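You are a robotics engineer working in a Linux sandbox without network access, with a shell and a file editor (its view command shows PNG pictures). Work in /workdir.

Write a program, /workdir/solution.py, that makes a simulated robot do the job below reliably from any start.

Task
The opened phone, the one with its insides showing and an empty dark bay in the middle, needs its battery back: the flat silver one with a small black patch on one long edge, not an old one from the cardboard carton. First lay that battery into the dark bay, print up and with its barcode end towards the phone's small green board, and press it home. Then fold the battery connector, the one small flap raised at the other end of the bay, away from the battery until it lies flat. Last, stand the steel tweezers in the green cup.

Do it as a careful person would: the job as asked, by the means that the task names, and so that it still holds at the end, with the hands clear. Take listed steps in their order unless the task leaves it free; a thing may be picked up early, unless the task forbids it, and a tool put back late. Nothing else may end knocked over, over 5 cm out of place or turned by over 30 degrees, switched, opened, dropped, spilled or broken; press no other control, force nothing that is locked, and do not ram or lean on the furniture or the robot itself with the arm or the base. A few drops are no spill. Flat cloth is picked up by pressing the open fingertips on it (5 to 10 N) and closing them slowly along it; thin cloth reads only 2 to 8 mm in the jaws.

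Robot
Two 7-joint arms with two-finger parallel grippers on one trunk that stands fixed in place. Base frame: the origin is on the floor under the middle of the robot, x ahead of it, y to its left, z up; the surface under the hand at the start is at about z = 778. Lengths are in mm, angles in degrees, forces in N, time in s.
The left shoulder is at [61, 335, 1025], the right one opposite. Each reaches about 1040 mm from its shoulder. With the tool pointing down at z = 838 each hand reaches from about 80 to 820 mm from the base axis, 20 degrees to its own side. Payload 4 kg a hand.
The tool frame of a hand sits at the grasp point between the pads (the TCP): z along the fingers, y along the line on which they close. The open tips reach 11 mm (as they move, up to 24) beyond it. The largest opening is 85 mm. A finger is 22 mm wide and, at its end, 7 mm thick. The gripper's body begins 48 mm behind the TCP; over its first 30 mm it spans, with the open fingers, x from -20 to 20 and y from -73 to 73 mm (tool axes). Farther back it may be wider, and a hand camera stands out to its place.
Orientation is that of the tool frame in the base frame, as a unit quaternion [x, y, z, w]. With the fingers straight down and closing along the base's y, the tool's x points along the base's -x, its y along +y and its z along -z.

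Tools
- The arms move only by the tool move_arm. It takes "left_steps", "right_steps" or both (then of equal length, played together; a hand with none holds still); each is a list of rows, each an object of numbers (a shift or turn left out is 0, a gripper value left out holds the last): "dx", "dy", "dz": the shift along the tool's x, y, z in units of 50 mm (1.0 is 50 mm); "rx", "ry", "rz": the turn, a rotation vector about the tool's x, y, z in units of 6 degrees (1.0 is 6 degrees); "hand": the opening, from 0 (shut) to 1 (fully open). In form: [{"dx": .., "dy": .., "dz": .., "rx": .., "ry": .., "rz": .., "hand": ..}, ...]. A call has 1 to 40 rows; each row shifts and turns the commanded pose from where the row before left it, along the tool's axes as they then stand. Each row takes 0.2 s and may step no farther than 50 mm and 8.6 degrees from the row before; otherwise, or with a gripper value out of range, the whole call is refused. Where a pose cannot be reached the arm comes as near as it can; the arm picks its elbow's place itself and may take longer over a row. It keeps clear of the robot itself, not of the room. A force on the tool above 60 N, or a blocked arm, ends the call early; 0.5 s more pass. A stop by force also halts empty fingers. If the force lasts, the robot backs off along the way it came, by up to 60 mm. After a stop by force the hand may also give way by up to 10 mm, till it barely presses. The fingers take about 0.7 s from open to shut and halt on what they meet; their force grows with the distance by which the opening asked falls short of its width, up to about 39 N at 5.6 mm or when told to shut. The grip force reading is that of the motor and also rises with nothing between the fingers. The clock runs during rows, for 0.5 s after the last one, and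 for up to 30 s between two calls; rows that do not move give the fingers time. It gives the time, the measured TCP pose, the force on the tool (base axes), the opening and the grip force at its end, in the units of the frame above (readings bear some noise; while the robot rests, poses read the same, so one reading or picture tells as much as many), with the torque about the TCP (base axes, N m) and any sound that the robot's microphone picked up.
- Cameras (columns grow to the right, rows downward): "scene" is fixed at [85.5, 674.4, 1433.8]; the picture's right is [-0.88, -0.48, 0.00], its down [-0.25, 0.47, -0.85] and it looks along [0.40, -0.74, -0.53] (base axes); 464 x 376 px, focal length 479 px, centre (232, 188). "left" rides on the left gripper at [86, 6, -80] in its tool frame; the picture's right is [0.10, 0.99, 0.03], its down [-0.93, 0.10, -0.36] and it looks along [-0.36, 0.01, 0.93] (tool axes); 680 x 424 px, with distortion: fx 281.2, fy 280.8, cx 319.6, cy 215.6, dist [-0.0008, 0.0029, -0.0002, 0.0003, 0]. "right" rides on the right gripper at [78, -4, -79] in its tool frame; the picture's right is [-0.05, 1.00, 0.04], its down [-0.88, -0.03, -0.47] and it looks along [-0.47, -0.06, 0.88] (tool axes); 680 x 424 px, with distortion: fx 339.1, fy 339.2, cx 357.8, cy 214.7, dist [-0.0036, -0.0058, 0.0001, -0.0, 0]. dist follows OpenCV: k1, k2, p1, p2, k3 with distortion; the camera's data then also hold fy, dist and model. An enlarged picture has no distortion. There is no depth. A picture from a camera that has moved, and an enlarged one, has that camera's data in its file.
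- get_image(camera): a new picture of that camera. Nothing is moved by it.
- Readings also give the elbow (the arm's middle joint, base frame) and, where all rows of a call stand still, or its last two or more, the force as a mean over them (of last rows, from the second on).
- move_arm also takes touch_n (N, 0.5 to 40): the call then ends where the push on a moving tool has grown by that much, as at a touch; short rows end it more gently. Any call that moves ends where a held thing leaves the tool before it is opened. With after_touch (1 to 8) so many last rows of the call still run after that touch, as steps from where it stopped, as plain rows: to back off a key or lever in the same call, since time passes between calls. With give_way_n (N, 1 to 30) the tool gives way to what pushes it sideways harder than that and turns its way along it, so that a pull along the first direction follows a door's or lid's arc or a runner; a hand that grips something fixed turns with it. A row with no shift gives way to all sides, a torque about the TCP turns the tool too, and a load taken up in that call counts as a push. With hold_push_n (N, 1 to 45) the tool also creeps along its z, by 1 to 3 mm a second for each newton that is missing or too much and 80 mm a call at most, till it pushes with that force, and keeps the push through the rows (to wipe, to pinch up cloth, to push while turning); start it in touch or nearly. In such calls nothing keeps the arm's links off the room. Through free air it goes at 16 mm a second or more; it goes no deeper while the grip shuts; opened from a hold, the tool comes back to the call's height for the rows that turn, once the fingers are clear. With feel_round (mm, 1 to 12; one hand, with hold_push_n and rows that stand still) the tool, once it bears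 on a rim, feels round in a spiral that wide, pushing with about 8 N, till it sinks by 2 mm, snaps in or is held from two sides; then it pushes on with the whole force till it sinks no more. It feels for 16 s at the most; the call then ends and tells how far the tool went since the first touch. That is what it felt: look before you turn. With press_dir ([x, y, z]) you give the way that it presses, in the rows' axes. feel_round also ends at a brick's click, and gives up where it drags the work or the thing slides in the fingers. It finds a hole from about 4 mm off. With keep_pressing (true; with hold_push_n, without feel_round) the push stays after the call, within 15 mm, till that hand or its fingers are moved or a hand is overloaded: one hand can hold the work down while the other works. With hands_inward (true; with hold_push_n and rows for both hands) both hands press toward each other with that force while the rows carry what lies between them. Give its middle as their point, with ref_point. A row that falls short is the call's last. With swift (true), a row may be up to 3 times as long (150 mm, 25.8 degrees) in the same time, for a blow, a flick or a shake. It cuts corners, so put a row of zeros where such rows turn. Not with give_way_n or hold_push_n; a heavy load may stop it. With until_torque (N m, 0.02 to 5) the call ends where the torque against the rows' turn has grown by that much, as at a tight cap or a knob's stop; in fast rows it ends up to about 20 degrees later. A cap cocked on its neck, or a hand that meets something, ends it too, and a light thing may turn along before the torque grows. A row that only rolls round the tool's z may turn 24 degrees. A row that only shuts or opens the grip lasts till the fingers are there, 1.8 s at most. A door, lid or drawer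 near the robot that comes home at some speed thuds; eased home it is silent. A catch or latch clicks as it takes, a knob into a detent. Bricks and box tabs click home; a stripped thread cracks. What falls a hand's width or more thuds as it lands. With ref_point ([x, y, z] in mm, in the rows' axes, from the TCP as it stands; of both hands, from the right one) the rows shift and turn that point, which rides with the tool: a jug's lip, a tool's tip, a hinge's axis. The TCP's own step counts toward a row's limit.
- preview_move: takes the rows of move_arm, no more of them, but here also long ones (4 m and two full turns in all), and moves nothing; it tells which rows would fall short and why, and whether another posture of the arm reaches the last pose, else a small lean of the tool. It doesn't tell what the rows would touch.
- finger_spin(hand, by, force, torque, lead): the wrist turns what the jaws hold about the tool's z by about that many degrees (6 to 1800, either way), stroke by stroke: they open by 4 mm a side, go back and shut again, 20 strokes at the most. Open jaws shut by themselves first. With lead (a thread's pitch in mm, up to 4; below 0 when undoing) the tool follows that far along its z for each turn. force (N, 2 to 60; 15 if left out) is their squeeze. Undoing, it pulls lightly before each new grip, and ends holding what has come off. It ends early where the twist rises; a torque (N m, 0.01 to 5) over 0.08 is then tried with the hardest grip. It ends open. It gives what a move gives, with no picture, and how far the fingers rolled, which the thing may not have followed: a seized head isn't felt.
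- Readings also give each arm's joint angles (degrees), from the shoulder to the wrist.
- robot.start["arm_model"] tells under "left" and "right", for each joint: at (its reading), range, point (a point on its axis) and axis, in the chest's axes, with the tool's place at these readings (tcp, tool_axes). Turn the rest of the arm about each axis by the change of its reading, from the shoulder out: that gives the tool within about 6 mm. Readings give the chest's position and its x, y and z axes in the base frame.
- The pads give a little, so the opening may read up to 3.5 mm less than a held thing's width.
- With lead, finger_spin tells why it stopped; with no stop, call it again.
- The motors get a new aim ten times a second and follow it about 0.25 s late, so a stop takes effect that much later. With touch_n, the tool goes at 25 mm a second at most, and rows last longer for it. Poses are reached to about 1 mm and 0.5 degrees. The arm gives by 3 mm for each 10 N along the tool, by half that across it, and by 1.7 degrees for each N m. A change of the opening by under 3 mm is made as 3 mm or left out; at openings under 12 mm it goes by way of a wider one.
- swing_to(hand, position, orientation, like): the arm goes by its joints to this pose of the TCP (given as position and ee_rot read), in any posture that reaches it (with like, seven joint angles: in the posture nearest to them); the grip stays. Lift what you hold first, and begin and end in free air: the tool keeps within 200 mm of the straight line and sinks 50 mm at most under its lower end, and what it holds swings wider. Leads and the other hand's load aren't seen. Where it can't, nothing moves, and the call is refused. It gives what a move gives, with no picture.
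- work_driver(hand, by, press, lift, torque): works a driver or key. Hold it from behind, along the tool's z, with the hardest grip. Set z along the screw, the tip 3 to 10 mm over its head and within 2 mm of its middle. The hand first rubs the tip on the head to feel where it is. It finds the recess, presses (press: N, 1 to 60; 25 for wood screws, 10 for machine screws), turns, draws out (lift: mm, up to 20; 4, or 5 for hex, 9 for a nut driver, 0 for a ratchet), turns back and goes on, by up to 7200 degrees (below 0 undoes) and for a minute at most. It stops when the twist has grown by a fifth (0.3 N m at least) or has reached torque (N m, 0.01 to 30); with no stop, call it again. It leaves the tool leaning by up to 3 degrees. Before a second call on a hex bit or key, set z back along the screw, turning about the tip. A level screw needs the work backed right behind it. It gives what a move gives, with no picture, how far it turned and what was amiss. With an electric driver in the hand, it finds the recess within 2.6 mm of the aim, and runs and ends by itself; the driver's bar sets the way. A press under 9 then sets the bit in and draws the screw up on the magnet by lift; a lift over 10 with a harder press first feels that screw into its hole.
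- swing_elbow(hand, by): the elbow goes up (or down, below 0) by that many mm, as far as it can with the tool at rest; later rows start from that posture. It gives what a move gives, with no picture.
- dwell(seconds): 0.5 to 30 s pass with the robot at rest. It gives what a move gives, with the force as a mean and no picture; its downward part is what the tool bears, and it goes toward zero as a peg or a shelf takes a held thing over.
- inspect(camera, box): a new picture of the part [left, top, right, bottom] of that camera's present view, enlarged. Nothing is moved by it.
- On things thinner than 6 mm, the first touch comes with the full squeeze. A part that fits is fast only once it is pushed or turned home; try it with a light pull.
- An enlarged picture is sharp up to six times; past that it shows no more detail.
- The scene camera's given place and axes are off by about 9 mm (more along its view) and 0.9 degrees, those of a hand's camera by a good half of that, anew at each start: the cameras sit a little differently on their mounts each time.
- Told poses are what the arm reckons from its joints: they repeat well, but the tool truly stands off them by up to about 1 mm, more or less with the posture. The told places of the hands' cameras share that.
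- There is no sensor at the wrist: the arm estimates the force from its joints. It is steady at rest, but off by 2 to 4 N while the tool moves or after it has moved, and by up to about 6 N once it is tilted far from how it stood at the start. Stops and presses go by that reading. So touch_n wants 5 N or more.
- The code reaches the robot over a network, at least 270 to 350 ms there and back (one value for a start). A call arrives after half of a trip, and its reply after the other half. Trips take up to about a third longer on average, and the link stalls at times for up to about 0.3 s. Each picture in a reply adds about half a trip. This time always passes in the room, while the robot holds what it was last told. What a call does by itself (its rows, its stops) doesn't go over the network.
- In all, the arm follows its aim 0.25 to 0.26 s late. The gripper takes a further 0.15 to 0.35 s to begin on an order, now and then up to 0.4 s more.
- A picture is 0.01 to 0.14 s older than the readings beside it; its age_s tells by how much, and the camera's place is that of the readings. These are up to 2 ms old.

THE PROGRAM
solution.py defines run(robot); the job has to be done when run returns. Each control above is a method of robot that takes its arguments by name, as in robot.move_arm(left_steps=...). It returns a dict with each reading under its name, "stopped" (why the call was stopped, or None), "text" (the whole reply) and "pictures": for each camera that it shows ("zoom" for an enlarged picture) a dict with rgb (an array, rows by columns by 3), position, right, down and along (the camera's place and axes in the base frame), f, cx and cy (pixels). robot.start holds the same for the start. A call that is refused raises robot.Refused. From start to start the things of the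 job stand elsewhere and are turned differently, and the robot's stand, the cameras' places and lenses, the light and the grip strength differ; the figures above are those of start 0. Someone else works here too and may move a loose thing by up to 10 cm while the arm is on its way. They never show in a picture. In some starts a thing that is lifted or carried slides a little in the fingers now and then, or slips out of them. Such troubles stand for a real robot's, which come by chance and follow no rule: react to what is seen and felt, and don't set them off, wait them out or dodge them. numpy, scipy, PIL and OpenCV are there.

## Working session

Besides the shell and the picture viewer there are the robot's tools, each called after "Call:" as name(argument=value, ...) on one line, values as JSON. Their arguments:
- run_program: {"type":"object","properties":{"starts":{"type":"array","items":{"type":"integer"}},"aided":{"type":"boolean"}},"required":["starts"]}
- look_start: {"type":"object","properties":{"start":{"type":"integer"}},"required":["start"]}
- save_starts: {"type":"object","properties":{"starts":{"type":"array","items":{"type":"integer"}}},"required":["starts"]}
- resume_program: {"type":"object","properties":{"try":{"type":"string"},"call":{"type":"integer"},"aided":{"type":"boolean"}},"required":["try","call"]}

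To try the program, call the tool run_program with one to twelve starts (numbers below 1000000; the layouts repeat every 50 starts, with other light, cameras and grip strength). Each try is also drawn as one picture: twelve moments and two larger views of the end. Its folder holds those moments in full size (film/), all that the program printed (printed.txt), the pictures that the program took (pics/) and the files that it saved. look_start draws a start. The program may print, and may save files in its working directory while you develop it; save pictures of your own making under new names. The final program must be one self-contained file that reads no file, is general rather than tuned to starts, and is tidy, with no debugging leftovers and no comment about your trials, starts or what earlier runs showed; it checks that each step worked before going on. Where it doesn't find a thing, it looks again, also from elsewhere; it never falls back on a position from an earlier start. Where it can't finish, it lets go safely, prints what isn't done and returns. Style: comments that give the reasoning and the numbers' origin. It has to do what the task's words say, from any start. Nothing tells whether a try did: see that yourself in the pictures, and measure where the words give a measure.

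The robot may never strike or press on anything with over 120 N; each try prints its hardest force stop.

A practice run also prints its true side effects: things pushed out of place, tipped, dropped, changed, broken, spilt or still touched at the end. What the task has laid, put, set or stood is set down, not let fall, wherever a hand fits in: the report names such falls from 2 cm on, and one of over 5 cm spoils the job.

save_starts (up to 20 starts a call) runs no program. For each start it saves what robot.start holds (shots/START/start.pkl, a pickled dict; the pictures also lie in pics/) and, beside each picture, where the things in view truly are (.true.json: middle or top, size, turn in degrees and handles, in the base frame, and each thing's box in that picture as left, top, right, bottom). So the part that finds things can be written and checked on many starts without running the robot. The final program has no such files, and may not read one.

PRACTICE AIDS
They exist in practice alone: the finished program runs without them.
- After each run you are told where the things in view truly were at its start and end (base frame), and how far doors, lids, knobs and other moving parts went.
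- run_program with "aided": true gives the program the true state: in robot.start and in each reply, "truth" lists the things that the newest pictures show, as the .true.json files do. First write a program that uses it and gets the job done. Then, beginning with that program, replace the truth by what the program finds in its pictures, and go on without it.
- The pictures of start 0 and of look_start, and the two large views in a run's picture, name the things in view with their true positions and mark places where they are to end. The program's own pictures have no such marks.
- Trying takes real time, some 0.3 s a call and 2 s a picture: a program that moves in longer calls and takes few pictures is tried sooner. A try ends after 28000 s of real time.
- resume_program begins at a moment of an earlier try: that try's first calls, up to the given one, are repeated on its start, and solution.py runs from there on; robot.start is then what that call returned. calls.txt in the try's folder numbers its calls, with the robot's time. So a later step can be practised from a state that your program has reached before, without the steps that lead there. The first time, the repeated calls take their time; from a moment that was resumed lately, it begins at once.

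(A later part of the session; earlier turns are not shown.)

Call:
run_program(starts=[30,31,32,33,34,35,36,37,38,39])

```text
start 30: the program ran to its end; ended at 260 s after 152 calls; force stops 0; side effects: none; picture: runs/028_start30/film.png
truly, at the start (base frame, mm): opened phone middle [424.0, 83.0, 777.0], turned -97.0 degrees; battery connector middle [449.0, 101.0, 785.0], turned to 87.8 degrees (shut 0.0, open 100.0); steel tweezers middle [446.0, -89.0, 778.0], turned 13.0 degrees; green cup middle [843.0, -218.0, 806.0], turned 22.0 degrees; taped camera module middle [427.0, 286.0, 891.0], turned -5.0 degrees; green display box middle [536.0, 345.0, 886.0], turned -95.0 degrees; carded battery middle [538.0, 419.0, 936.0], turned -119.0 degrees; lens sticker strip middle [475.0, 285.0, 855.0], turned -5.0 degrees; blue sticker middle [380.0, 294.0, 860.0], turned -5.0 degrees; green display box middle [536.0, 345.0, 845.0], turned -95.0 degrees; soldering iron middle [321.0, -250.0, 845.0], turned -179.0 degrees; green display box middle [536.0, 346.0, 804.0], turned -95.0 degrees; screen protector pack middle [484.0, 242.0, 785.0], turned -94.0 degrees; flat black brush middle [434.0, -212.0, 784.0], turned 16.0 degrees; old battery middle [406.0, -302.0, 800.0], turned -5.0 degrees; old battery middle [408.0, -307.0, 800.0], turned -5.0 degrees
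truly, at the end (base frame, mm): opened phone middle [424.0, 82.0, 777.0], turned -98.0 degrees; battery connector middle [449.0, 105.0, 779.0], turned to -0.0 degrees (shut 0.0, open 100.0); steel tweezers middle [856.0, -221.0, 832.0], turned -176.0 degrees; green cup middle [841.0, -218.0, 806.0], turned 22.0 degrees; thin tape roll middle [596.0, -139.0, 790.0], turned -96.0 degrees; phone middle frame middle [557.0, 4.0, 788.0], turned -97.0 degrees; clear phone case middle [587.0, -43.0, 781.0], turned -96.0 degrees; carded battery middle [538.0, 419.0, 936.0], turned -119.0 degrees; ribbon cable middle [567.0, -95.0, 777.0], turned -98.0 degrees; charging flex cable middle [563.0, -160.0, 778.0], turned -95.0 degrees; masking tape roll middle [720.0, -7.0, 791.0], turned -93.0 degrees; black charger middle [551.0, -184.0, 784.0], turned 5.0 degrees; sim tray middle [518.0, 29.0, 777.0], turned -80.0 degrees; rubber band middle [478.0, -115.0, 775.0], turned -95.0 degrees; pink screwdriver swivel cap middle [485.0, -155.0, 782.0], turned to 0.1 degrees (shut 0.0, open 360.0); silicone repair mat middle [498.0, 9.0, 774.0], turned -95.0 degrees
truly, parts that move: battery connector turns from 0 (shut) to 100 (open) degrees: 87.8 at the start, -0 to 87.8 on the way, -0 at the end; display connector turns from 0 (shut) to 100 (open) degrees: -0 at the start, -0 to -0 on the way, -0 at the end; phone power key slides from 0 (shut) to 1 (open) mm: -0 at the start, -0 to -0 on the way, -0 at the end; phone volume key slides from 0 (shut) to 1 (open) mm: -0 at the start, -0 to -0 on the way, -0 at the end; steel tweezers leg turns from 0 (shut) to 5 (open) degrees: -0 at the start, -0 to 5.1 on the way, -0 at the end; grey screwdriver swivel cap turns from 0 (shut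) to 360 (open) degrees: 0 at the start, 0 to 0 on the way, 0 at the end; pink screwdriver swivel cap turns from 0 (shut) to 360 (open) degrees: 0.1 at the start, 0.1 to 0.1 on the way, 0.1 at the end

start 31: the program ran to its end; ended at 1914 s after 1472 calls; force stops 0; side effects: none; picture: runs/028_start31/film.png
truly, at the start (base frame, mm): opened phone middle [407.0, 117.0, 782.0], turned -87.0 degrees; battery connector middle [428.0, 139.0, 791.0], turned to 88.0 degrees (shut 0.0, open 100.0); steel tweezers middle [461.0, -39.0, 784.0], turned 30.0 degrees; green cup middle [859.0, -82.0, 811.0], turned 130.0 degrees; taped camera module middle [373.0, 318.0, 896.0], turned 5.0 degrees; lens sticker strip middle [420.0, 325.0, 860.0], turned 5.0 degrees; green display box middle [469.0, 395.0, 889.0], turned -84.0 degrees; carded battery middle [453.0, 468.0, 941.0], turned -95.0 degrees; green display box middle [469.0, 396.0, 849.0], turned -85.0 degrees; blue sticker middle [325.0, 317.0, 866.0], turned 5.0 degrees; flux pen middle [533.0, 248.0, 791.0], turned 4.0 degrees; screen protector pack middle [489.0, 288.0, 790.0], turned -84.0 degrees; wooden-handled pry stick middle [519.0, 246.0, 783.0], turned 3.0 degrees; soldering iron middle [365.0, -230.0, 850.0], turned -168.0 degrees; protector sleeve middle [600.0, 281.0, 793.0], turned -83.0 degrees; board cover middle [501.0, 138.0, 782.0], turned -86.0 degrees
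truly, at the end (base frame, mm): opened phone middle [403.0, 137.0, 782.0], turned -83.0 degrees; battery connector middle [423.0, 160.0, 791.0], turned to 88.0 degrees (shut 0.0, open 100.0); steel tweezers middle [461.0, -39.0, 784.0], turned 30.0 degrees; green cup middle [859.0, -82.0, 811.0], turned 130.0 degrees; carded battery middle [453.0, 468.0, 941.0], turned -95.0 degrees; taped camera module middle [373.0, 318.0, 896.0], turned 5.0 degrees; phone battery middle [404.0, 101.0, 787.0], turned -92.0 degrees; display connector middle [392.0, 162.0, 784.0], turned to -0.0 degrees (shut 0.0, open 100.0); phone power key middle [364.0, 151.0, 784.0], slid to -0.0 (shut 0.0, open 1.0); main board middle [398.0, 185.0, 784.0], turned -82.0 degrees; phone volume key middle [361.0, 177.0, 784.0], slid to -0.0 (shut 0.0, open 1.0); lens sticker strip middle [420.0, 325.0, 860.0], turned 5.0 degrees; board cover middle [501.0, 138.0, 782.0], turned -86.0 degrees; blue sticker middle [325.0, 317.0, 866.0], turned 5.0 degrees; phone back cover middle [509.0, 92.0, 781.0], turned -87.0 degrees; sim tray middle [508.0, 81.0, 782.0], turned -70.0 degrees
truly, parts that move: battery connector turns from 0 (shut) to 100 (open) degrees: 88 at the start, 88 to 88 on the way, 88 at the end; grey screwdriver swivel cap turns from 0 (shut) to 360 (open) degrees: 0 at the start, 0 to 0 on the way, 0 at the end; steel tweezers leg turns from 0 (shut) to 5 (open) degrees: -0 at the start, -0 to -0 on the way, -0 at the end; display connector turns from 0 (shut) to 100 (open) degrees: -0 at the start, -0 to -0 on the way, -0 at the end; phone power key slides from 0 (shut) to 1 (open) mm: -0 at the start, -0 to -0 on the way, -0 at the end; phone volume key slides from 0 (shut) to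 1 (open) mm: -0 at the start, -0 to -0 on the way, -0 at the end; pink screwdriver swivel cap turns from 0 (shut) to 360 (open) degrees: 0.1 at the start, 0.1 to 0.1 on the way, 0.1 at the end; sim tray catch slides from 0 (shut) to 1 (open) mm: -0 at the start, -0 to -0 on the way, -0 at the end
Not done: lay the battery into the bay; press the battery home; fold the connector flat; stand the tweezers in the cup (the opened phone was not found).

start 32: the program ran to its end; ended at 193 s after 97 calls; force stops 0; side effects: none; picture: runs/028_start32/film.png
truly, at the start (base frame, mm): opened phone middle [406.0, 57.0, 792.0], turned -91.0 degrees; battery connector middle [428.0, 77.0, 800.0], turned to 96.0 degrees (shut 0.0, open 100.0); steel tweezers middle [445.0, -107.0, 794.0], turned 18.0 degrees; green cup middle [809.0, 13.0, 821.0], turned -94.0 degrees; taped camera module middle [384.0, 259.0, 906.0], turned 1.0 degrees; lens sticker strip middle [432.0, 264.0, 870.0], turned 1.0 degrees; blue sticker middle [336.0, 261.0, 875.0], turned 1.0 degrees; green display box middle [485.0, 330.0, 904.0], turned -88.0 degrees; carded battery middle [476.0, 402.0, 951.0], turned -90.0 degrees; green display box middle [485.0, 331.0, 862.0], turned -88.0 degrees; main board middle [406.0, 106.0, 793.0], turned -89.0 degrees; pry card middle [383.0, 161.0, 790.0], turned -9.0 degrees; screen protector pack middle [499.0, 223.0, 800.0], turned -87.0 degrees; display connector middle [398.0, 83.0, 794.0], turned to -0.0 degrees (shut 0.0, open 100.0); wooden-handled pry stick middle [526.0, 179.0, 793.0], turned -1.0 degrees; phone volume key middle [368.0, 103.0, 793.0], slid to -0.0 (shut 0.0, open 1.0)
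truly, at the end (base frame, mm): opened phone middle [406.0, 57.0, 792.0], turned -91.0 degrees; battery connector middle [428.0, 83.0, 794.0], turned to -0.0 degrees (shut 0.0, open 100.0); steel tweezers middle [824.0, 18.0, 847.0], turned -153.0 degrees; green cup middle [809.0, 14.0, 821.0], turned -94.0 degrees; carded battery middle [476.0, 402.0, 951.0], turned -90.0 degrees; thin tape roll middle [602.0, -143.0, 806.0], turned -89.0 degrees; phone middle frame middle [547.0, -6.0, 803.0], turned -90.0 degrees; clear phone case middle [582.0, -49.0, 796.0], turned -90.0 degrees; ribbon cable middle [568.0, -103.0, 792.0], turned -92.0 degrees; masking tape roll middle [705.0, 2.0, 806.0], turned -89.0 degrees; charging flex cable middle [572.0, -168.0, 793.0], turned -89.0 degrees; black charger middle [563.0, -193.0, 799.0], turned 11.0 degrees; green display box middle [485.0, 330.0, 904.0], turned -88.0 degrees; sim tray middle [505.0, 14.0, 792.0], turned -74.0 degrees; blue phone middle [700.0, 12.0, 791.0], turned -89.0 degrees; phone back cover middle [506.0, 26.0, 791.0], turned -90.0 degrees
truly, parts that move: battery connector turns from 0 (shut) to 100 (open) degrees: 96 at the start, -0 to 96 on the way, -0 at the end; display connector turns from 0 (shut) to 100 (open) degrees: -0 at the start, -0 to -0 on the way, -0 at the end; phone volume key slides from 0 (shut) to 1 (open) mm: -0 at the start, -0 to -0 on the way, -0 at the end; phone power key slides from 0 (shut) to 1 (open) mm: -0 at the start, -0 to -0 on the way, -0 at the end; steel tweezers leg turns from 0 (shut) to 5 (open) degrees: -0 at the start, -0 to 5.1 on the way, -0 at the end; grey screwdriver swivel cap turns from 0 (shut) to 360 (open) degrees: 0 at the start, 0 to 0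 on the way, 0 at the end; pink screwdriver swivel cap turns from 0 (shut) to 360 (open) degrees: 0.1 at the start, 0.1 to 0.1 on the way, 0.1 at the end

start 33: the program ran to its end; ended at 273 s after 146 calls; force stops 0; side effects: none; picture: runs/028_start33/film.png
truly, at the start (base frame, mm): opened phone middle [471.0, 39.0, 786.0], turned -98.0 degrees; battery connector middle [495.0, 57.0, 795.0], turned to 86.2 degrees (shut 0.0, open 100.0); steel tweezers middle [481.0, -134.0, 788.0], turned 8.0 degrees; green cup middle [854.0, -390.0, 816.0], turned 0.0 degrees; soldering iron middle [366.0, -294.0, 854.0], turned -179.0 degrees; taped camera module middle [474.0, 243.0, 900.0], turned -6.0 degrees; blue sticker middle [427.0, 251.0, 870.0], turned -6.0 degrees; lens sticker strip middle [522.0, 241.0, 864.0], turned -6.0 degrees; old battery middle [452.0, -345.0, 809.0], turned -6.0 degrees; soldering iron stand middle [401.0, -293.0, 821.0], turned -98.0 degrees; old battery middle [453.0, -351.0, 809.0], turned -6.0 degrees; old battery middle [454.0, -357.0, 809.0], turned -6.0 degrees; old battery middle [450.0, -361.0, 809.0], turned -6.0 degrees; phone volume key middle [439.0, 89.0, 788.0], slid to -0.0 (shut 0.0, open 1.0); old battery middle [451.0, -367.0, 809.0], turned -6.0 degrees; old battery middle [453.0, -372.0, 809.0], turned -6.0 degrees
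truly, at the end (base frame, mm): opened phone middle [471.0, 40.0, 786.0], turned -97.0 degrees; steel tweezers middle [870.0, -395.0, 841.0], turned 173.0 degrees; green cup middle [855.0, -390.0, 816.0], turned 0.0 degrees; phone middle frame middle [603.0, -40.0, 797.0], turned -97.0 degrees; clear phone case middle [633.0, -88.0, 790.0], turned -97.0 degrees; sim tray middle [564.0, -15.0, 786.0], turned -81.0 degrees; ribbon cable middle [613.0, -139.0, 786.0], turned -99.0 degrees; phone back cover middle [567.0, -4.0, 785.0], turned -97.0 degrees; silicone repair mat middle [544.0, -36.0, 783.0], turned -96.0 degrees; thin tape roll middle [641.0, -183.0, 800.0], turned -96.0 degrees; rubber band middle [523.0, -159.0, 785.0], turned -96.0 degrees; dead circuit board middle [659.0, 36.0, 786.0], turned -96.0 degrees; grey screwdriver swivel cap middle [503.0, -168.0, 793.0], turned to 0.0 degrees (shut 0.0, open 360.0); board cover middle [567.0, 43.0, 786.0], turned -97.0 degrees; charging flex cable middle [608.0, -204.0, 787.0], turned -96.0 degrees; pink screwdriver swivel cap middle [530.0, -199.0, 791.0], turned to 0.1 degrees (shut 0.0, open 360.0)
truly, parts that move: battery connector turns from 0 (shut) to 100 (open) degrees: 86.2 at the start, -0 to 86.2 on the way, -0 at the end; phone volume key slides from 0 (shut) to 1 (open) mm: -0 at the start, -0 to -0 on the way, -0 at the end; phone power key slides from 0 (shut) to 1 (open) mm: -0 at the start, -0 to -0 on the way, -0 at the end; display connector turns from 0 (shut) to 100 (open) degrees: -0 at the start, -0 to -0 on the way, -0 at the end; steel tweezers leg turns from 0 (shut) to 5 (open) degrees: -0 at the start, -0 to 5.1 on the way, -0 at the end; grey screwdriver swivel cap turns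 from 0 (shut) to 360 (open) degrees: 0 at the start, 0 to 0 on the way, 0 at the end; pink screwdriver swivel cap turns from 0 (shut) to 360 (open) degrees: 0.1 at the start, 0.1 to 0.1 on the way, 0.1 at the end

start 34: the program ran to its end; ended at 339 s after 182 calls; force stops 0; side effects: none; picture: runs/028_start34/film.png
truly, at the start (base frame, mm): opened phone middle [415.0, 24.0, 790.0], turned -96.0 degrees; battery connector middle [439.0, 42.0, 798.0], turned to 85.7 degrees (shut 0.0, open 100.0); steel tweezers middle [450.0, -147.0, 791.0], turned 3.0 degrees; green cup middle [820.0, -180.0, 819.0], turned 137.0 degrees; taped camera module middle [413.0, 227.0, 904.0], turned -4.0 degrees; blue sticker middle [366.0, 234.0, 873.0], turned -4.0 degrees; lens sticker strip middle [461.0, 227.0, 867.0], turned -4.0 degrees; carded battery middle [511.0, 340.0, 948.0], turned -82.0 degrees; green display box middle [521.0, 288.0, 897.0], turned -94.0 degrees; green display box middle [521.0, 288.0, 857.0], turned -94.0 degrees; glue tube middle [538.0, -313.0, 825.0], turned 12.0 degrees; pink screwdriver swivel cap middle [480.0, -213.0, 794.0], turned to 0.1 degrees (shut 0.0, open 360.0); black charger middle [547.0, -241.0, 797.0], turned 6.0 degrees; flat black brush middle [431.0, -272.0, 797.0], turned 17.0 degrees; soldering iron middle [319.0, -312.0, 858.0], turned -177.0 degrees; rubber band middle [477.0, -304.0, 792.0], turned -94.0 degrees
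truly, at the end (base frame, mm): opened phone middle [415.0, 24.0, 790.0], turned -96.0 degrees; battery connector middle [440.0, 48.0, 792.0], turned to -0.0 degrees (shut 0.0, open 100.0); steel tweezers middle [835.0, -180.0, 844.0], turned -166.0 degrees; green cup middle [819.0, -180.0, 819.0], turned 137.0 degrees; phone middle frame middle [549.0, -53.0, 801.0], turned -96.0 degrees; carded battery middle [511.0, 340.0, 948.0], turned -82.0 degrees; clear phone case middle [580.0, -99.0, 794.0], turned -95.0 degrees; masking tape roll middle [708.0, -60.0, 803.0], turned -94.0 degrees; ribbon cable middle [561.0, -151.0, 790.0], turned -97.0 degrees; thin tape roll middle [591.0, -195.0, 803.0], turned -94.0 degrees; dead circuit board middle [603.0, 24.0, 789.0], turned -94.0 degrees; sim tray middle [509.0, -29.0, 790.0], turned -79.0 degrees; phone back cover middle [512.0, -17.0, 788.0], turned -96.0 degrees; blue phone middle [704.0, -50.0, 788.0], turned -94.0 degrees; silicone repair mat middle [490.0, -49.0, 786.0], turned -94.0 degrees; board cover middle [511.0, 29.0, 790.0], turned -95.0 degrees
truly, parts that move: battery connector turns from 0 (shut) to 100 (open) degrees: 85.7 at the start, -0 to 85.7 on the way, -0 at the end; pink screwdriver swivel cap turns from 0 (shut) to 360 (open) degrees: 0.1 at the start, 0.1 to 0.1 on the way, 0.1 at the end; grey screwdriver swivel cap turns from 0 (shut) to 360 (open) degrees: 0 at the start, 0 to 0 on the way, 0 at the end; display connector turns from 0 (shut) to 100 (open) degrees: -0 at the start, -0 to -0 on the way, -0 at the end; phone power key slides from 0 (shut) to 1 (open) mm: -0 at the start, -0 to -0 on the way, -0 at the end; phone volume key slides from 0 (shut) to 1 (open) mm: -0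 at the start, -0 to -0 on the way, -0 at the end; steel tweezers leg turns from 0 (shut) to 5 (open) degrees: -0 at the start, -0 to 5.1 on the way, -0 at the end

start 35: the program ran to its end; ended at 197 s after 105 calls; force stops 0; side effects: none; picture: runs/028_start35/film.png
truly, at the start (base frame, mm): opened phone middle [406.0, 83.0, 795.0], turned -95.0 degrees; steel tweezers middle [441.0, -87.0, 796.0], turned 6.0 degrees; green cup middle [819.0, -187.0, 824.0], turned -136.0 degrees; taped camera module middle [399.0, 286.0, 909.0], turned -3.0 degrees; blue sticker middle [351.0, 292.0, 878.0], turned -3.0 degrees; soldering iron middle [318.0, -255.0, 863.0], turned -176.0 degrees; lens sticker strip middle [447.0, 287.0, 872.0], turned -3.0 degrees; phone volume key middle [372.0, 131.0, 796.0], slid to -0.0 (shut 0.0, open 1.0); phone power key middle [370.0, 105.0, 796.0], slid to -0.0 (shut 0.0, open 1.0); display connector middle [400.0, 110.0, 797.0], turned to -0.0 degrees (shut 0.0, open 100.0); main board middle [410.0, 132.0, 796.0], turned -93.0 degrees; grey precision screwdriver middle [395.0, -129.0, 800.0], turned -174.0 degrees; pry card middle [391.0, 189.0, 792.0], turned -13.0 degrees; green display box middle [505.0, 350.0, 902.0], turned -92.0 degrees; carded battery middle [493.0, 405.0, 953.0], turned -67.0 degrees; pink precision screwdriver middle [419.0, -149.0, 799.0], turned 177.0 degrees
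truly, at the end (base frame, mm): opened phone middle [406.0, 84.0, 795.0], turned -95.0 degrees; steel tweezers middle [834.0, -189.0, 849.0], turned -175.0 degrees; green cup middle [818.0, -187.0, 824.0], turned -135.0 degrees; carded battery middle [493.0, 405.0, 953.0], turned -67.0 degrees; thin tape roll middle [587.0, -131.0, 808.0], turned -93.0 degrees; phone middle frame middle [542.0, 10.0, 806.0], turned -94.0 degrees; clear phone case middle [574.0, -35.0, 799.0], turned -94.0 degrees; ribbon cable middle [557.0, -88.0, 795.0], turned -96.0 degrees; charging flex cable middle [555.0, -153.0, 795.0], turned -93.0 degrees; masking tape roll middle [701.0, 7.0, 808.0], turned -93.0 degrees; black charger middle [545.0, -178.0, 802.0], turned 7.0 degrees; green display box middle [505.0, 350.0, 902.0], turned -92.0 degrees; taped camera module middle [399.0, 286.0, 909.0], turned -3.0 degrees; blue phone middle [696.0, 17.0, 793.0], turned -93.0 degrees; glue tube middle [538.0, -250.0, 829.0], turned 13.0 degrees; pink screwdriver swivel cap middle [477.0, -152.0, 799.0], turned to 0.1 degrees (shut 0.0, open 360.0)
truly, parts that move: phone volume key slides from 0 (shut) to 1 (open) mm: -0 at the start, -0 to -0 on the way, -0 at the end; phone power key slides from 0 (shut) to 1 (open) mm: -0 at the start, -0 to -0 on the way, -0 at the end; display connector turns from 0 (shut) to 100 (open) degrees: -0 at the start, -0 to -0 on the way, -0 at the end; grey screwdriver swivel cap turns from 0 (shut) to 360 (open) degrees: 0 at the start, 0 to 0 on the way, 0 at the end; steel tweezers leg turns from 0 (shut) to 5 (open) degrees: -0 at the start, -0 to 5.1 on the way, -0 at the end; battery connector turns from 0 (shut) to 100 (open) degrees: 96 at the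 start, -0 to 96 on the way, -0 at the end; pink screwdriver swivel cap turns from 0 (shut) to 360 (open) degrees: 0.1 at the start, 0.1 to 0.1 on the way, 0.1 at the end

start 36: the program ran to its end; ended at 224 s after 120 calls; force stops 0; side effects: none; picture: runs/028_start36/film.png
truly, at the start (base frame, mm): opened phone middle [417.0, 24.0, 783.0], turned -96.0 degrees; battery connector middle [441.0, 41.0, 791.0], turned to 93.3 degrees (shut 0.0, open 100.0); steel tweezers middle [438.0, -148.0, 784.0], turned 15.0 degrees; green cup middle [809.0, -103.0, 812.0], turned -84.0 degrees; taped camera module middle [415.0, 227.0, 897.0], turned -4.0 degrees; lens sticker strip middle [463.0, 226.0, 860.0], turned -4.0 degrees; blue sticker middle [368.0, 233.0, 866.0], turned -4.0 degrees; green display box middle [523.0, 288.0, 886.0], turned -94.0 degrees; carded battery middle [522.0, 355.0, 942.0], turned -41.0 degrees; green display box middle [523.0, 288.0, 847.0], turned -94.0 degrees; pry card middle [404.0, 129.0, 780.0], turned -14.0 degrees; main board middle [422.0, 72.0, 784.0], turned -94.0 degrees; screen protector pack middle [526.0, 179.0, 790.0], turned -93.0 degrees; phone volume key middle [384.0, 72.0, 784.0], slid to -0.0 (shut 0.0, open 1.0); display connector middle [412.0, 50.0, 785.0], turned to -0.0 degrees (shut 0.0, open 100.0); wooden-handled pry stick middle [549.0, 132.0, 785.0], turned -7.0 degrees
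truly, at the end (base frame, mm): opened phone middle [418.0, 23.0, 783.0], turned -96.0 degrees; battery connector middle [442.0, 47.0, 785.0], turned to -0.0 degrees (shut 0.0, open 100.0); steel tweezers middle [824.0, -101.0, 838.0], turned -161.0 degrees; green cup middle [809.0, -103.0, 812.0], turned -85.0 degrees; phone middle frame middle [551.0, -53.0, 794.0], turned -96.0 degrees; clear phone case middle [582.0, -100.0, 787.0], turned -95.0 degrees; carded battery middle [522.0, 355.0, 942.0], turned -41.0 degrees; masking tape roll middle [710.0, -61.0, 797.0], turned -94.0 degrees; ribbon cable middle [563.0, -152.0, 783.0], turned -97.0 degrees; thin tape roll middle [593.0, -195.0, 797.0], turned -94.0 degrees; dead circuit board middle [605.0, 24.0, 782.0], turned -94.0 degrees; sim tray middle [511.0, -29.0, 783.0], turned -79.0 degrees; phone back cover middle [514.0, -17.0, 782.0], turned -96.0 degrees; blue phone middle [706.0, -50.0, 781.0], turned -94.0 degrees; silicone repair mat middle [492.0, -50.0, 780.0], turned -94.0 degrees; board cover middle [513.0, 29.0, 783.0], turned -95.0 degrees
truly, parts that move: battery connector turns from 0 (shut) to 100 (open) degrees: 93.3 at the start, -0 to 93.3 on the way, -0 at the end; phone volume key slides from 0 (shut) to 1 (open) mm: -0 at the start, -0 to -0 on the way, -0 at the end; display connector turns from 0 (shut) to 100 (open) degrees: -0 at the start, -0 to -0 on the way, -0 at the end; grey screwdriver swivel cap turns from 0 (shut) to 360 (open) degrees: 0 at the start, 0 to 0 on the way, 0 at the end; steel tweezers leg turns from 0 (shut) to 5 (open) degrees: -0 at the start, -0 to 5.1 on the way, -0 at the end; pink screwdriver swivel cap turns from 0 (shut) to 360 (open) degrees: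 0.1 at the start, 0.1 to 0.1 on the way, 0.1 at the end; phone power key slides from 0 (shut) to 1 (open) mm: -0 at the start, -0 to -0 on the way, -0 at the end; sim tray catch slides from 0 (shut) to 1 (open) mm: -0 at the start, -0 to -0 on the way, -0 at the end

start 37: the program ran to its end; ended at 216 s after 106 calls; force stops 0; side effects: none; picture: runs/028_start37/film.png
truly, at the start (base frame, mm): opened phone middle [429.0, 100.0, 784.0], turned -85.0 degrees; battery connector middle [449.0, 122.0, 792.0], turned to 92.5 degrees (shut 0.0, open 100.0); steel tweezers middle [492.0, -59.0, 785.0], turned 18.0 degrees; green cup middle [889.0, -136.0, 813.0], turned 75.0 degrees; taped camera module middle [389.0, 299.0, 898.0], turned 7.0 degrees; lens sticker strip middle [437.0, 308.0, 861.0], turned 7.0 degrees; blue sticker middle [341.0, 297.0, 867.0], turned 7.0 degrees; green display box middle [483.0, 379.0, 892.0], turned -83.0 degrees; soldering iron middle [397.0, -248.0, 852.0], turned -167.0 degrees; carded battery middle [468.0, 434.0, 943.0], turned -101.0 degrees; main board middle [425.0, 149.0, 785.0], turned -84.0 degrees; pry card middle [397.0, 202.0, 781.0], turned -3.0 degrees; phone volume key middle [388.0, 142.0, 785.0], slid to -0.0 (shut 0.0, open 1.0); display connector middle [419.0, 125.0, 786.0], turned to -0.0 degrees (shut 0.0, open 100.0); green display box middle [483.0, 380.0, 851.0], turned -83.0 degrees; phone power key middle [390.0, 115.0, 785.0], slid to -0.0 (shut 0.0, open 1.0)
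truly, at the end (base frame, mm): opened phone middle [429.0, 100.0, 784.0], turned -85.0 degrees; steel tweezers middle [905.0, -135.0, 839.0], turned -165.0 degrees; green cup middle [890.0, -136.0, 813.0], turned 76.0 degrees; carded battery middle [468.0, 434.0, 943.0], turned -101.0 degrees; thin tape roll middle [643.0, -82.0, 798.0], turned -84.0 degrees; ribbon cable middle [606.0, -45.0, 784.0], turned -86.0 degrees; black charger middle [609.0, -135.0, 791.0], turned 17.0 degrees; glue tube middle [613.0, -208.0, 820.0], turned 23.0 degrees; charging flex cable middle [615.0, -109.0, 784.0], turned -83.0 degrees; pink screwdriver swivel cap middle [538.0, -120.0, 788.0], turned to 0.1 degrees (shut 0.0, open 360.0); phone middle frame middle [575.0, 50.0, 795.0], turned -85.0 degrees; clear phone case middle [615.0, 10.0, 788.0], turned -84.0 degrees; grey screwdriver swivel cap middle [505.0, -96.0, 790.0], turned to 0.0 degrees (shut 0.0, open 360.0); rubber band middle [523.0, -83.0, 782.0], turned -83.0 degrees; green display box middle [483.0, 379.0, 892.0], turned -83.0 degrees; metal spudger middle [502.0, -116.0, 782.0], turned -164.0 degrees
truly, parts that move: battery connector turns from 0 (shut) to 100 (open) degrees: 92.5 at the start, -0 to 92.5 on the way, -0 at the end; phone volume key slides from 0 (shut) to 1 (open) mm: -0 at the start, -0 to -0 on the way, -0 at the end; display connector turns from 0 (shut) to 100 (open) degrees: -0 at the start, -0 to -0 on the way, -0 at the end; phone power key slides from 0 (shut) to 1 (open) mm: -0 at the start, -0 to -0 on the way, -0 at the end; steel tweezers leg turns from 0 (shut) to 5 (open) degrees: -0 at the start, -0 to 5.1 on the way, -0 at the end; grey screwdriver swivel cap turns from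 0 (shut) to 360 (open) degrees: 0 at the start, 0 to 0 on the way, 0 at the end; pink screwdriver swivel cap turns from 0 (shut) to 360 (open) degrees: 0.1 at the start, 0.1 to 0.1 on the way, 0.1 at the end

start 38: the program ran to its end; ended at 193 s after 95 calls; force stops 0; side effects: none; picture: runs/028_start38/film.png
truly, at the start (base frame, mm): opened phone middle [401.0, 107.0, 777.0], turned -86.0 degrees; battery connector middle [421.0, 128.0, 785.0], turned to 99.9 degrees (shut 0.0, open 100.0); steel tweezers middle [448.0, -59.0, 778.0], turned 20.0 degrees; green cup middle [839.0, 83.0, 806.0], turned -40.0 degrees; taped camera module middle [363.0, 307.0, 890.0], turned 6.0 degrees; soldering iron middle [365.0, -240.0, 844.0], turned -167.0 degrees; lens sticker strip middle [411.0, 315.0, 854.0], turned 6.0 degrees; grey precision screwdriver middle [422.0, -104.0, 782.0], turned -165.0 degrees; pink precision screwdriver middle [449.0, -120.0, 781.0], turned -174.0 degrees; grey screwdriver swivel cap middle [474.0, -90.0, 783.0], turned to 0.0 degrees (shut 0.0, open 360.0); blue sticker middle [315.0, 305.0, 860.0], turned 6.0 degrees; cleaning toothbrush middle [444.0, -145.0, 783.0], turned 5.0 degrees; flat black brush middle [468.0, -181.0, 784.0], turned 27.0 degrees; pink screwdriver swivel cap middle [507.0, -114.0, 781.0], turned to 0.1 degrees (shut 0.0, open 360.0); steel tweezers leg middle [450.0, -66.0, 778.0], turned to -0.0 degrees (shut 0.0, open 5.0); metal spudger middle [471.0, -109.0, 775.0], turned -165.0 degrees
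truly, at the end (base frame, mm): opened phone middle [401.0, 108.0, 777.0], turned -86.0 degrees; battery connector middle [421.0, 135.0, 779.0], turned to -0.0 degrees (shut 0.0, open 100.0); steel tweezers middle [852.0, 88.0, 831.0], turned -154.0 degrees; green cup middle [837.0, 83.0, 806.0], turned -39.0 degrees; carded battery middle [436.0, 458.0, 935.0], turned -121.0 degrees; thin tape roll middle [612.0, -77.0, 790.0], turned -84.0 degrees; glue tube middle [581.0, -203.0, 812.0], turned 22.0 degrees; black charger middle [577.0, -130.0, 784.0], turned 16.0 degrees; charging flex cable middle [584.0, -104.0, 777.0], turned -84.0 degrees; ribbon cable middle [576.0, -39.0, 776.0], turned -87.0 degrees; clear phone case middle [585.0, 16.0, 781.0], turned -85.0 degrees; phone middle frame middle [546.0, 56.0, 788.0], turned -86.0 degrees; pink screwdriver swivel cap middle [507.0, -114.0, 781.0], turned to 0.1 degrees (shut 0.0, open 360.0); green display box middle [458.0, 386.0, 881.0], turned -83.0 degrees; rubber band middle [492.0, -77.0, 775.0], turned -84.0 degrees; grey screwdriver swivel cap middle [474.0, -90.0, 783.0], turned to 0.0 degrees (shut 0.0, open 360.0)
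truly, parts that move: battery connector turns from 0 (shut) to 100 (open) degrees: 99.9 at the start, -0 to 99.9 on the way, -0 at the end; grey screwdriver swivel cap turns from 0 (shut) to 360 (open) degrees: 0 at the start, 0 to 0 on the way, 0 at the end; pink screwdriver swivel cap turns from 0 (shut) to 360 (open) degrees: 0.1 at the start, 0.1 to 0.1 on the way, 0.1 at the end; steel tweezers leg turns from 0 (shut) to 5 (open) degrees: -0 at the start, -0 to 5.1 on the way, -0 at the end; display connector turns from 0 (shut) to 100 (open) degrees: -0 at the start, -0 to -0 on the way, -0 at the end; phone power key slides from 0 (shut) to 1 (open) mm: -0 at the start, -0 to -0 on the way, -0 at the end; phone volume key slides from 0 (shut) to 1 (open) mm: -0 at the start, -0 to -0 on the way, -0 at the end

start 39: the program ran to its end; ended at 233 s after 136 calls; force stops 0; side effects: none; picture: runs/028_start39/film.png
truly, at the start (base frame, mm): opened phone middle [471.0, 106.0, 780.0], turned -88.0 degrees; battery connector middle [492.0, 126.0, 788.0], turned to 96.0 degrees (shut 0.0, open 100.0); steel tweezers middle [526.0, -59.0, 781.0], turned 23.0 degrees; green cup middle [956.0, -214.0, 809.0], turned -113.0 degrees; taped camera module middle [442.0, 307.0, 894.0], turned 4.0 degrees; lens sticker strip middle [490.0, 313.0, 857.0], turned 4.0 degrees; blue sticker middle [394.0, 307.0, 863.0], turned 4.0 degrees; green display box middle [540.0, 382.0, 888.0], turned -86.0 degrees; soldering iron middle [420.0, -240.0, 848.0], turned -170.0 degrees; carded battery middle [533.0, 447.0, 939.0], turned -88.0 degrees; green display box middle [540.0, 383.0, 848.0], turned -86.0 degrees; screen protector pack middle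 [558.0, 275.0, 787.0], turned -85.0 degrees; main board middle [470.0, 155.0, 781.0], turned -87.0 degrees; pry card middle [444.0, 209.0, 777.0], turned -6.0 degrees; wooden-handled pry stick middle [587.0, 232.0, 782.0], turned 1.0 degrees; flux pen middle [601.0, 232.0, 789.0], turned 3.0 degrees
truly, at the end (base frame, mm): opened phone middle [471.0, 106.0, 780.0], turned -88.0 degrees; battery connector middle [492.0, 133.0, 782.0], turned to -0.0 degrees (shut 0.0, open 100.0); steel tweezers middle [970.0, -215.0, 835.0], turned -175.0 degrees; green cup middle [955.0, -213.0, 809.0], turned -112.0 degrees; carded battery middle [533.0, 447.0, 939.0], turned -88.0 degrees; thin tape roll middle [675.0, -87.0, 794.0], turned -87.0 degrees; pink screwdriver swivel cap middle [567.0, -120.0, 784.0], turned to 0.1 degrees (shut 0.0, open 360.0); grey screwdriver swivel cap middle [536.0, -94.0, 786.0], turned to -0.0 degrees (shut 0.0, open 360.0); ribbon cable middle [639.0, -48.0, 780.0], turned -89.0 degrees; black charger middle [637.0, -138.0, 787.0], turned 14.0 degrees; rubber band middle [554.0, -82.0, 778.0], turned -86.0 degrees; charging flex cable middle [645.0, -113.0, 781.0], turned -86.0 degrees; phone middle frame middle [613.0, 49.0, 791.0], turned -89.0 degrees; glue tube middle [638.0, -212.0, 816.0], turned 20.0 degrees; metal spudger middle [532.0, -113.0, 778.0], turned -168.0 degrees; pink precision screwdriver middle [510.0, -123.0, 784.0], turned -177.0 degrees
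truly, parts that move: battery connector turns from 0 (shut) to 100 (open) degrees: 96 at the start, -0 to 96 on the way, -0 at the end; grey screwdriver swivel cap turns from 0 (shut) to 360 (open) degrees: 0 at the start, -0.9 to 0 on the way, -0 at the end; phone power key slides from 0 (shut) to 1 (open) mm: -0 at the start, -0 to -0 on the way, -0 at the end; display connector turns from 0 (shut) to 100 (open) degrees: -0 at the start, -0 to -0 on the way, -0 at the end; phone volume key slides from 0 (shut) to 1 (open) mm: -0 at the start, -0 to -0 on the way, -0 at the end; steel tweezers leg turns from 0 (shut) to 5 (open) degrees: -0 at the start, -0 to 5.1 on the way, -0 at the end; pink screwdriver swivel cap turns from 0 (shut) to 360 (open) degrees: 0.1 at the start, 0.1 to 0.1 on the way, 0.1 at the end
```

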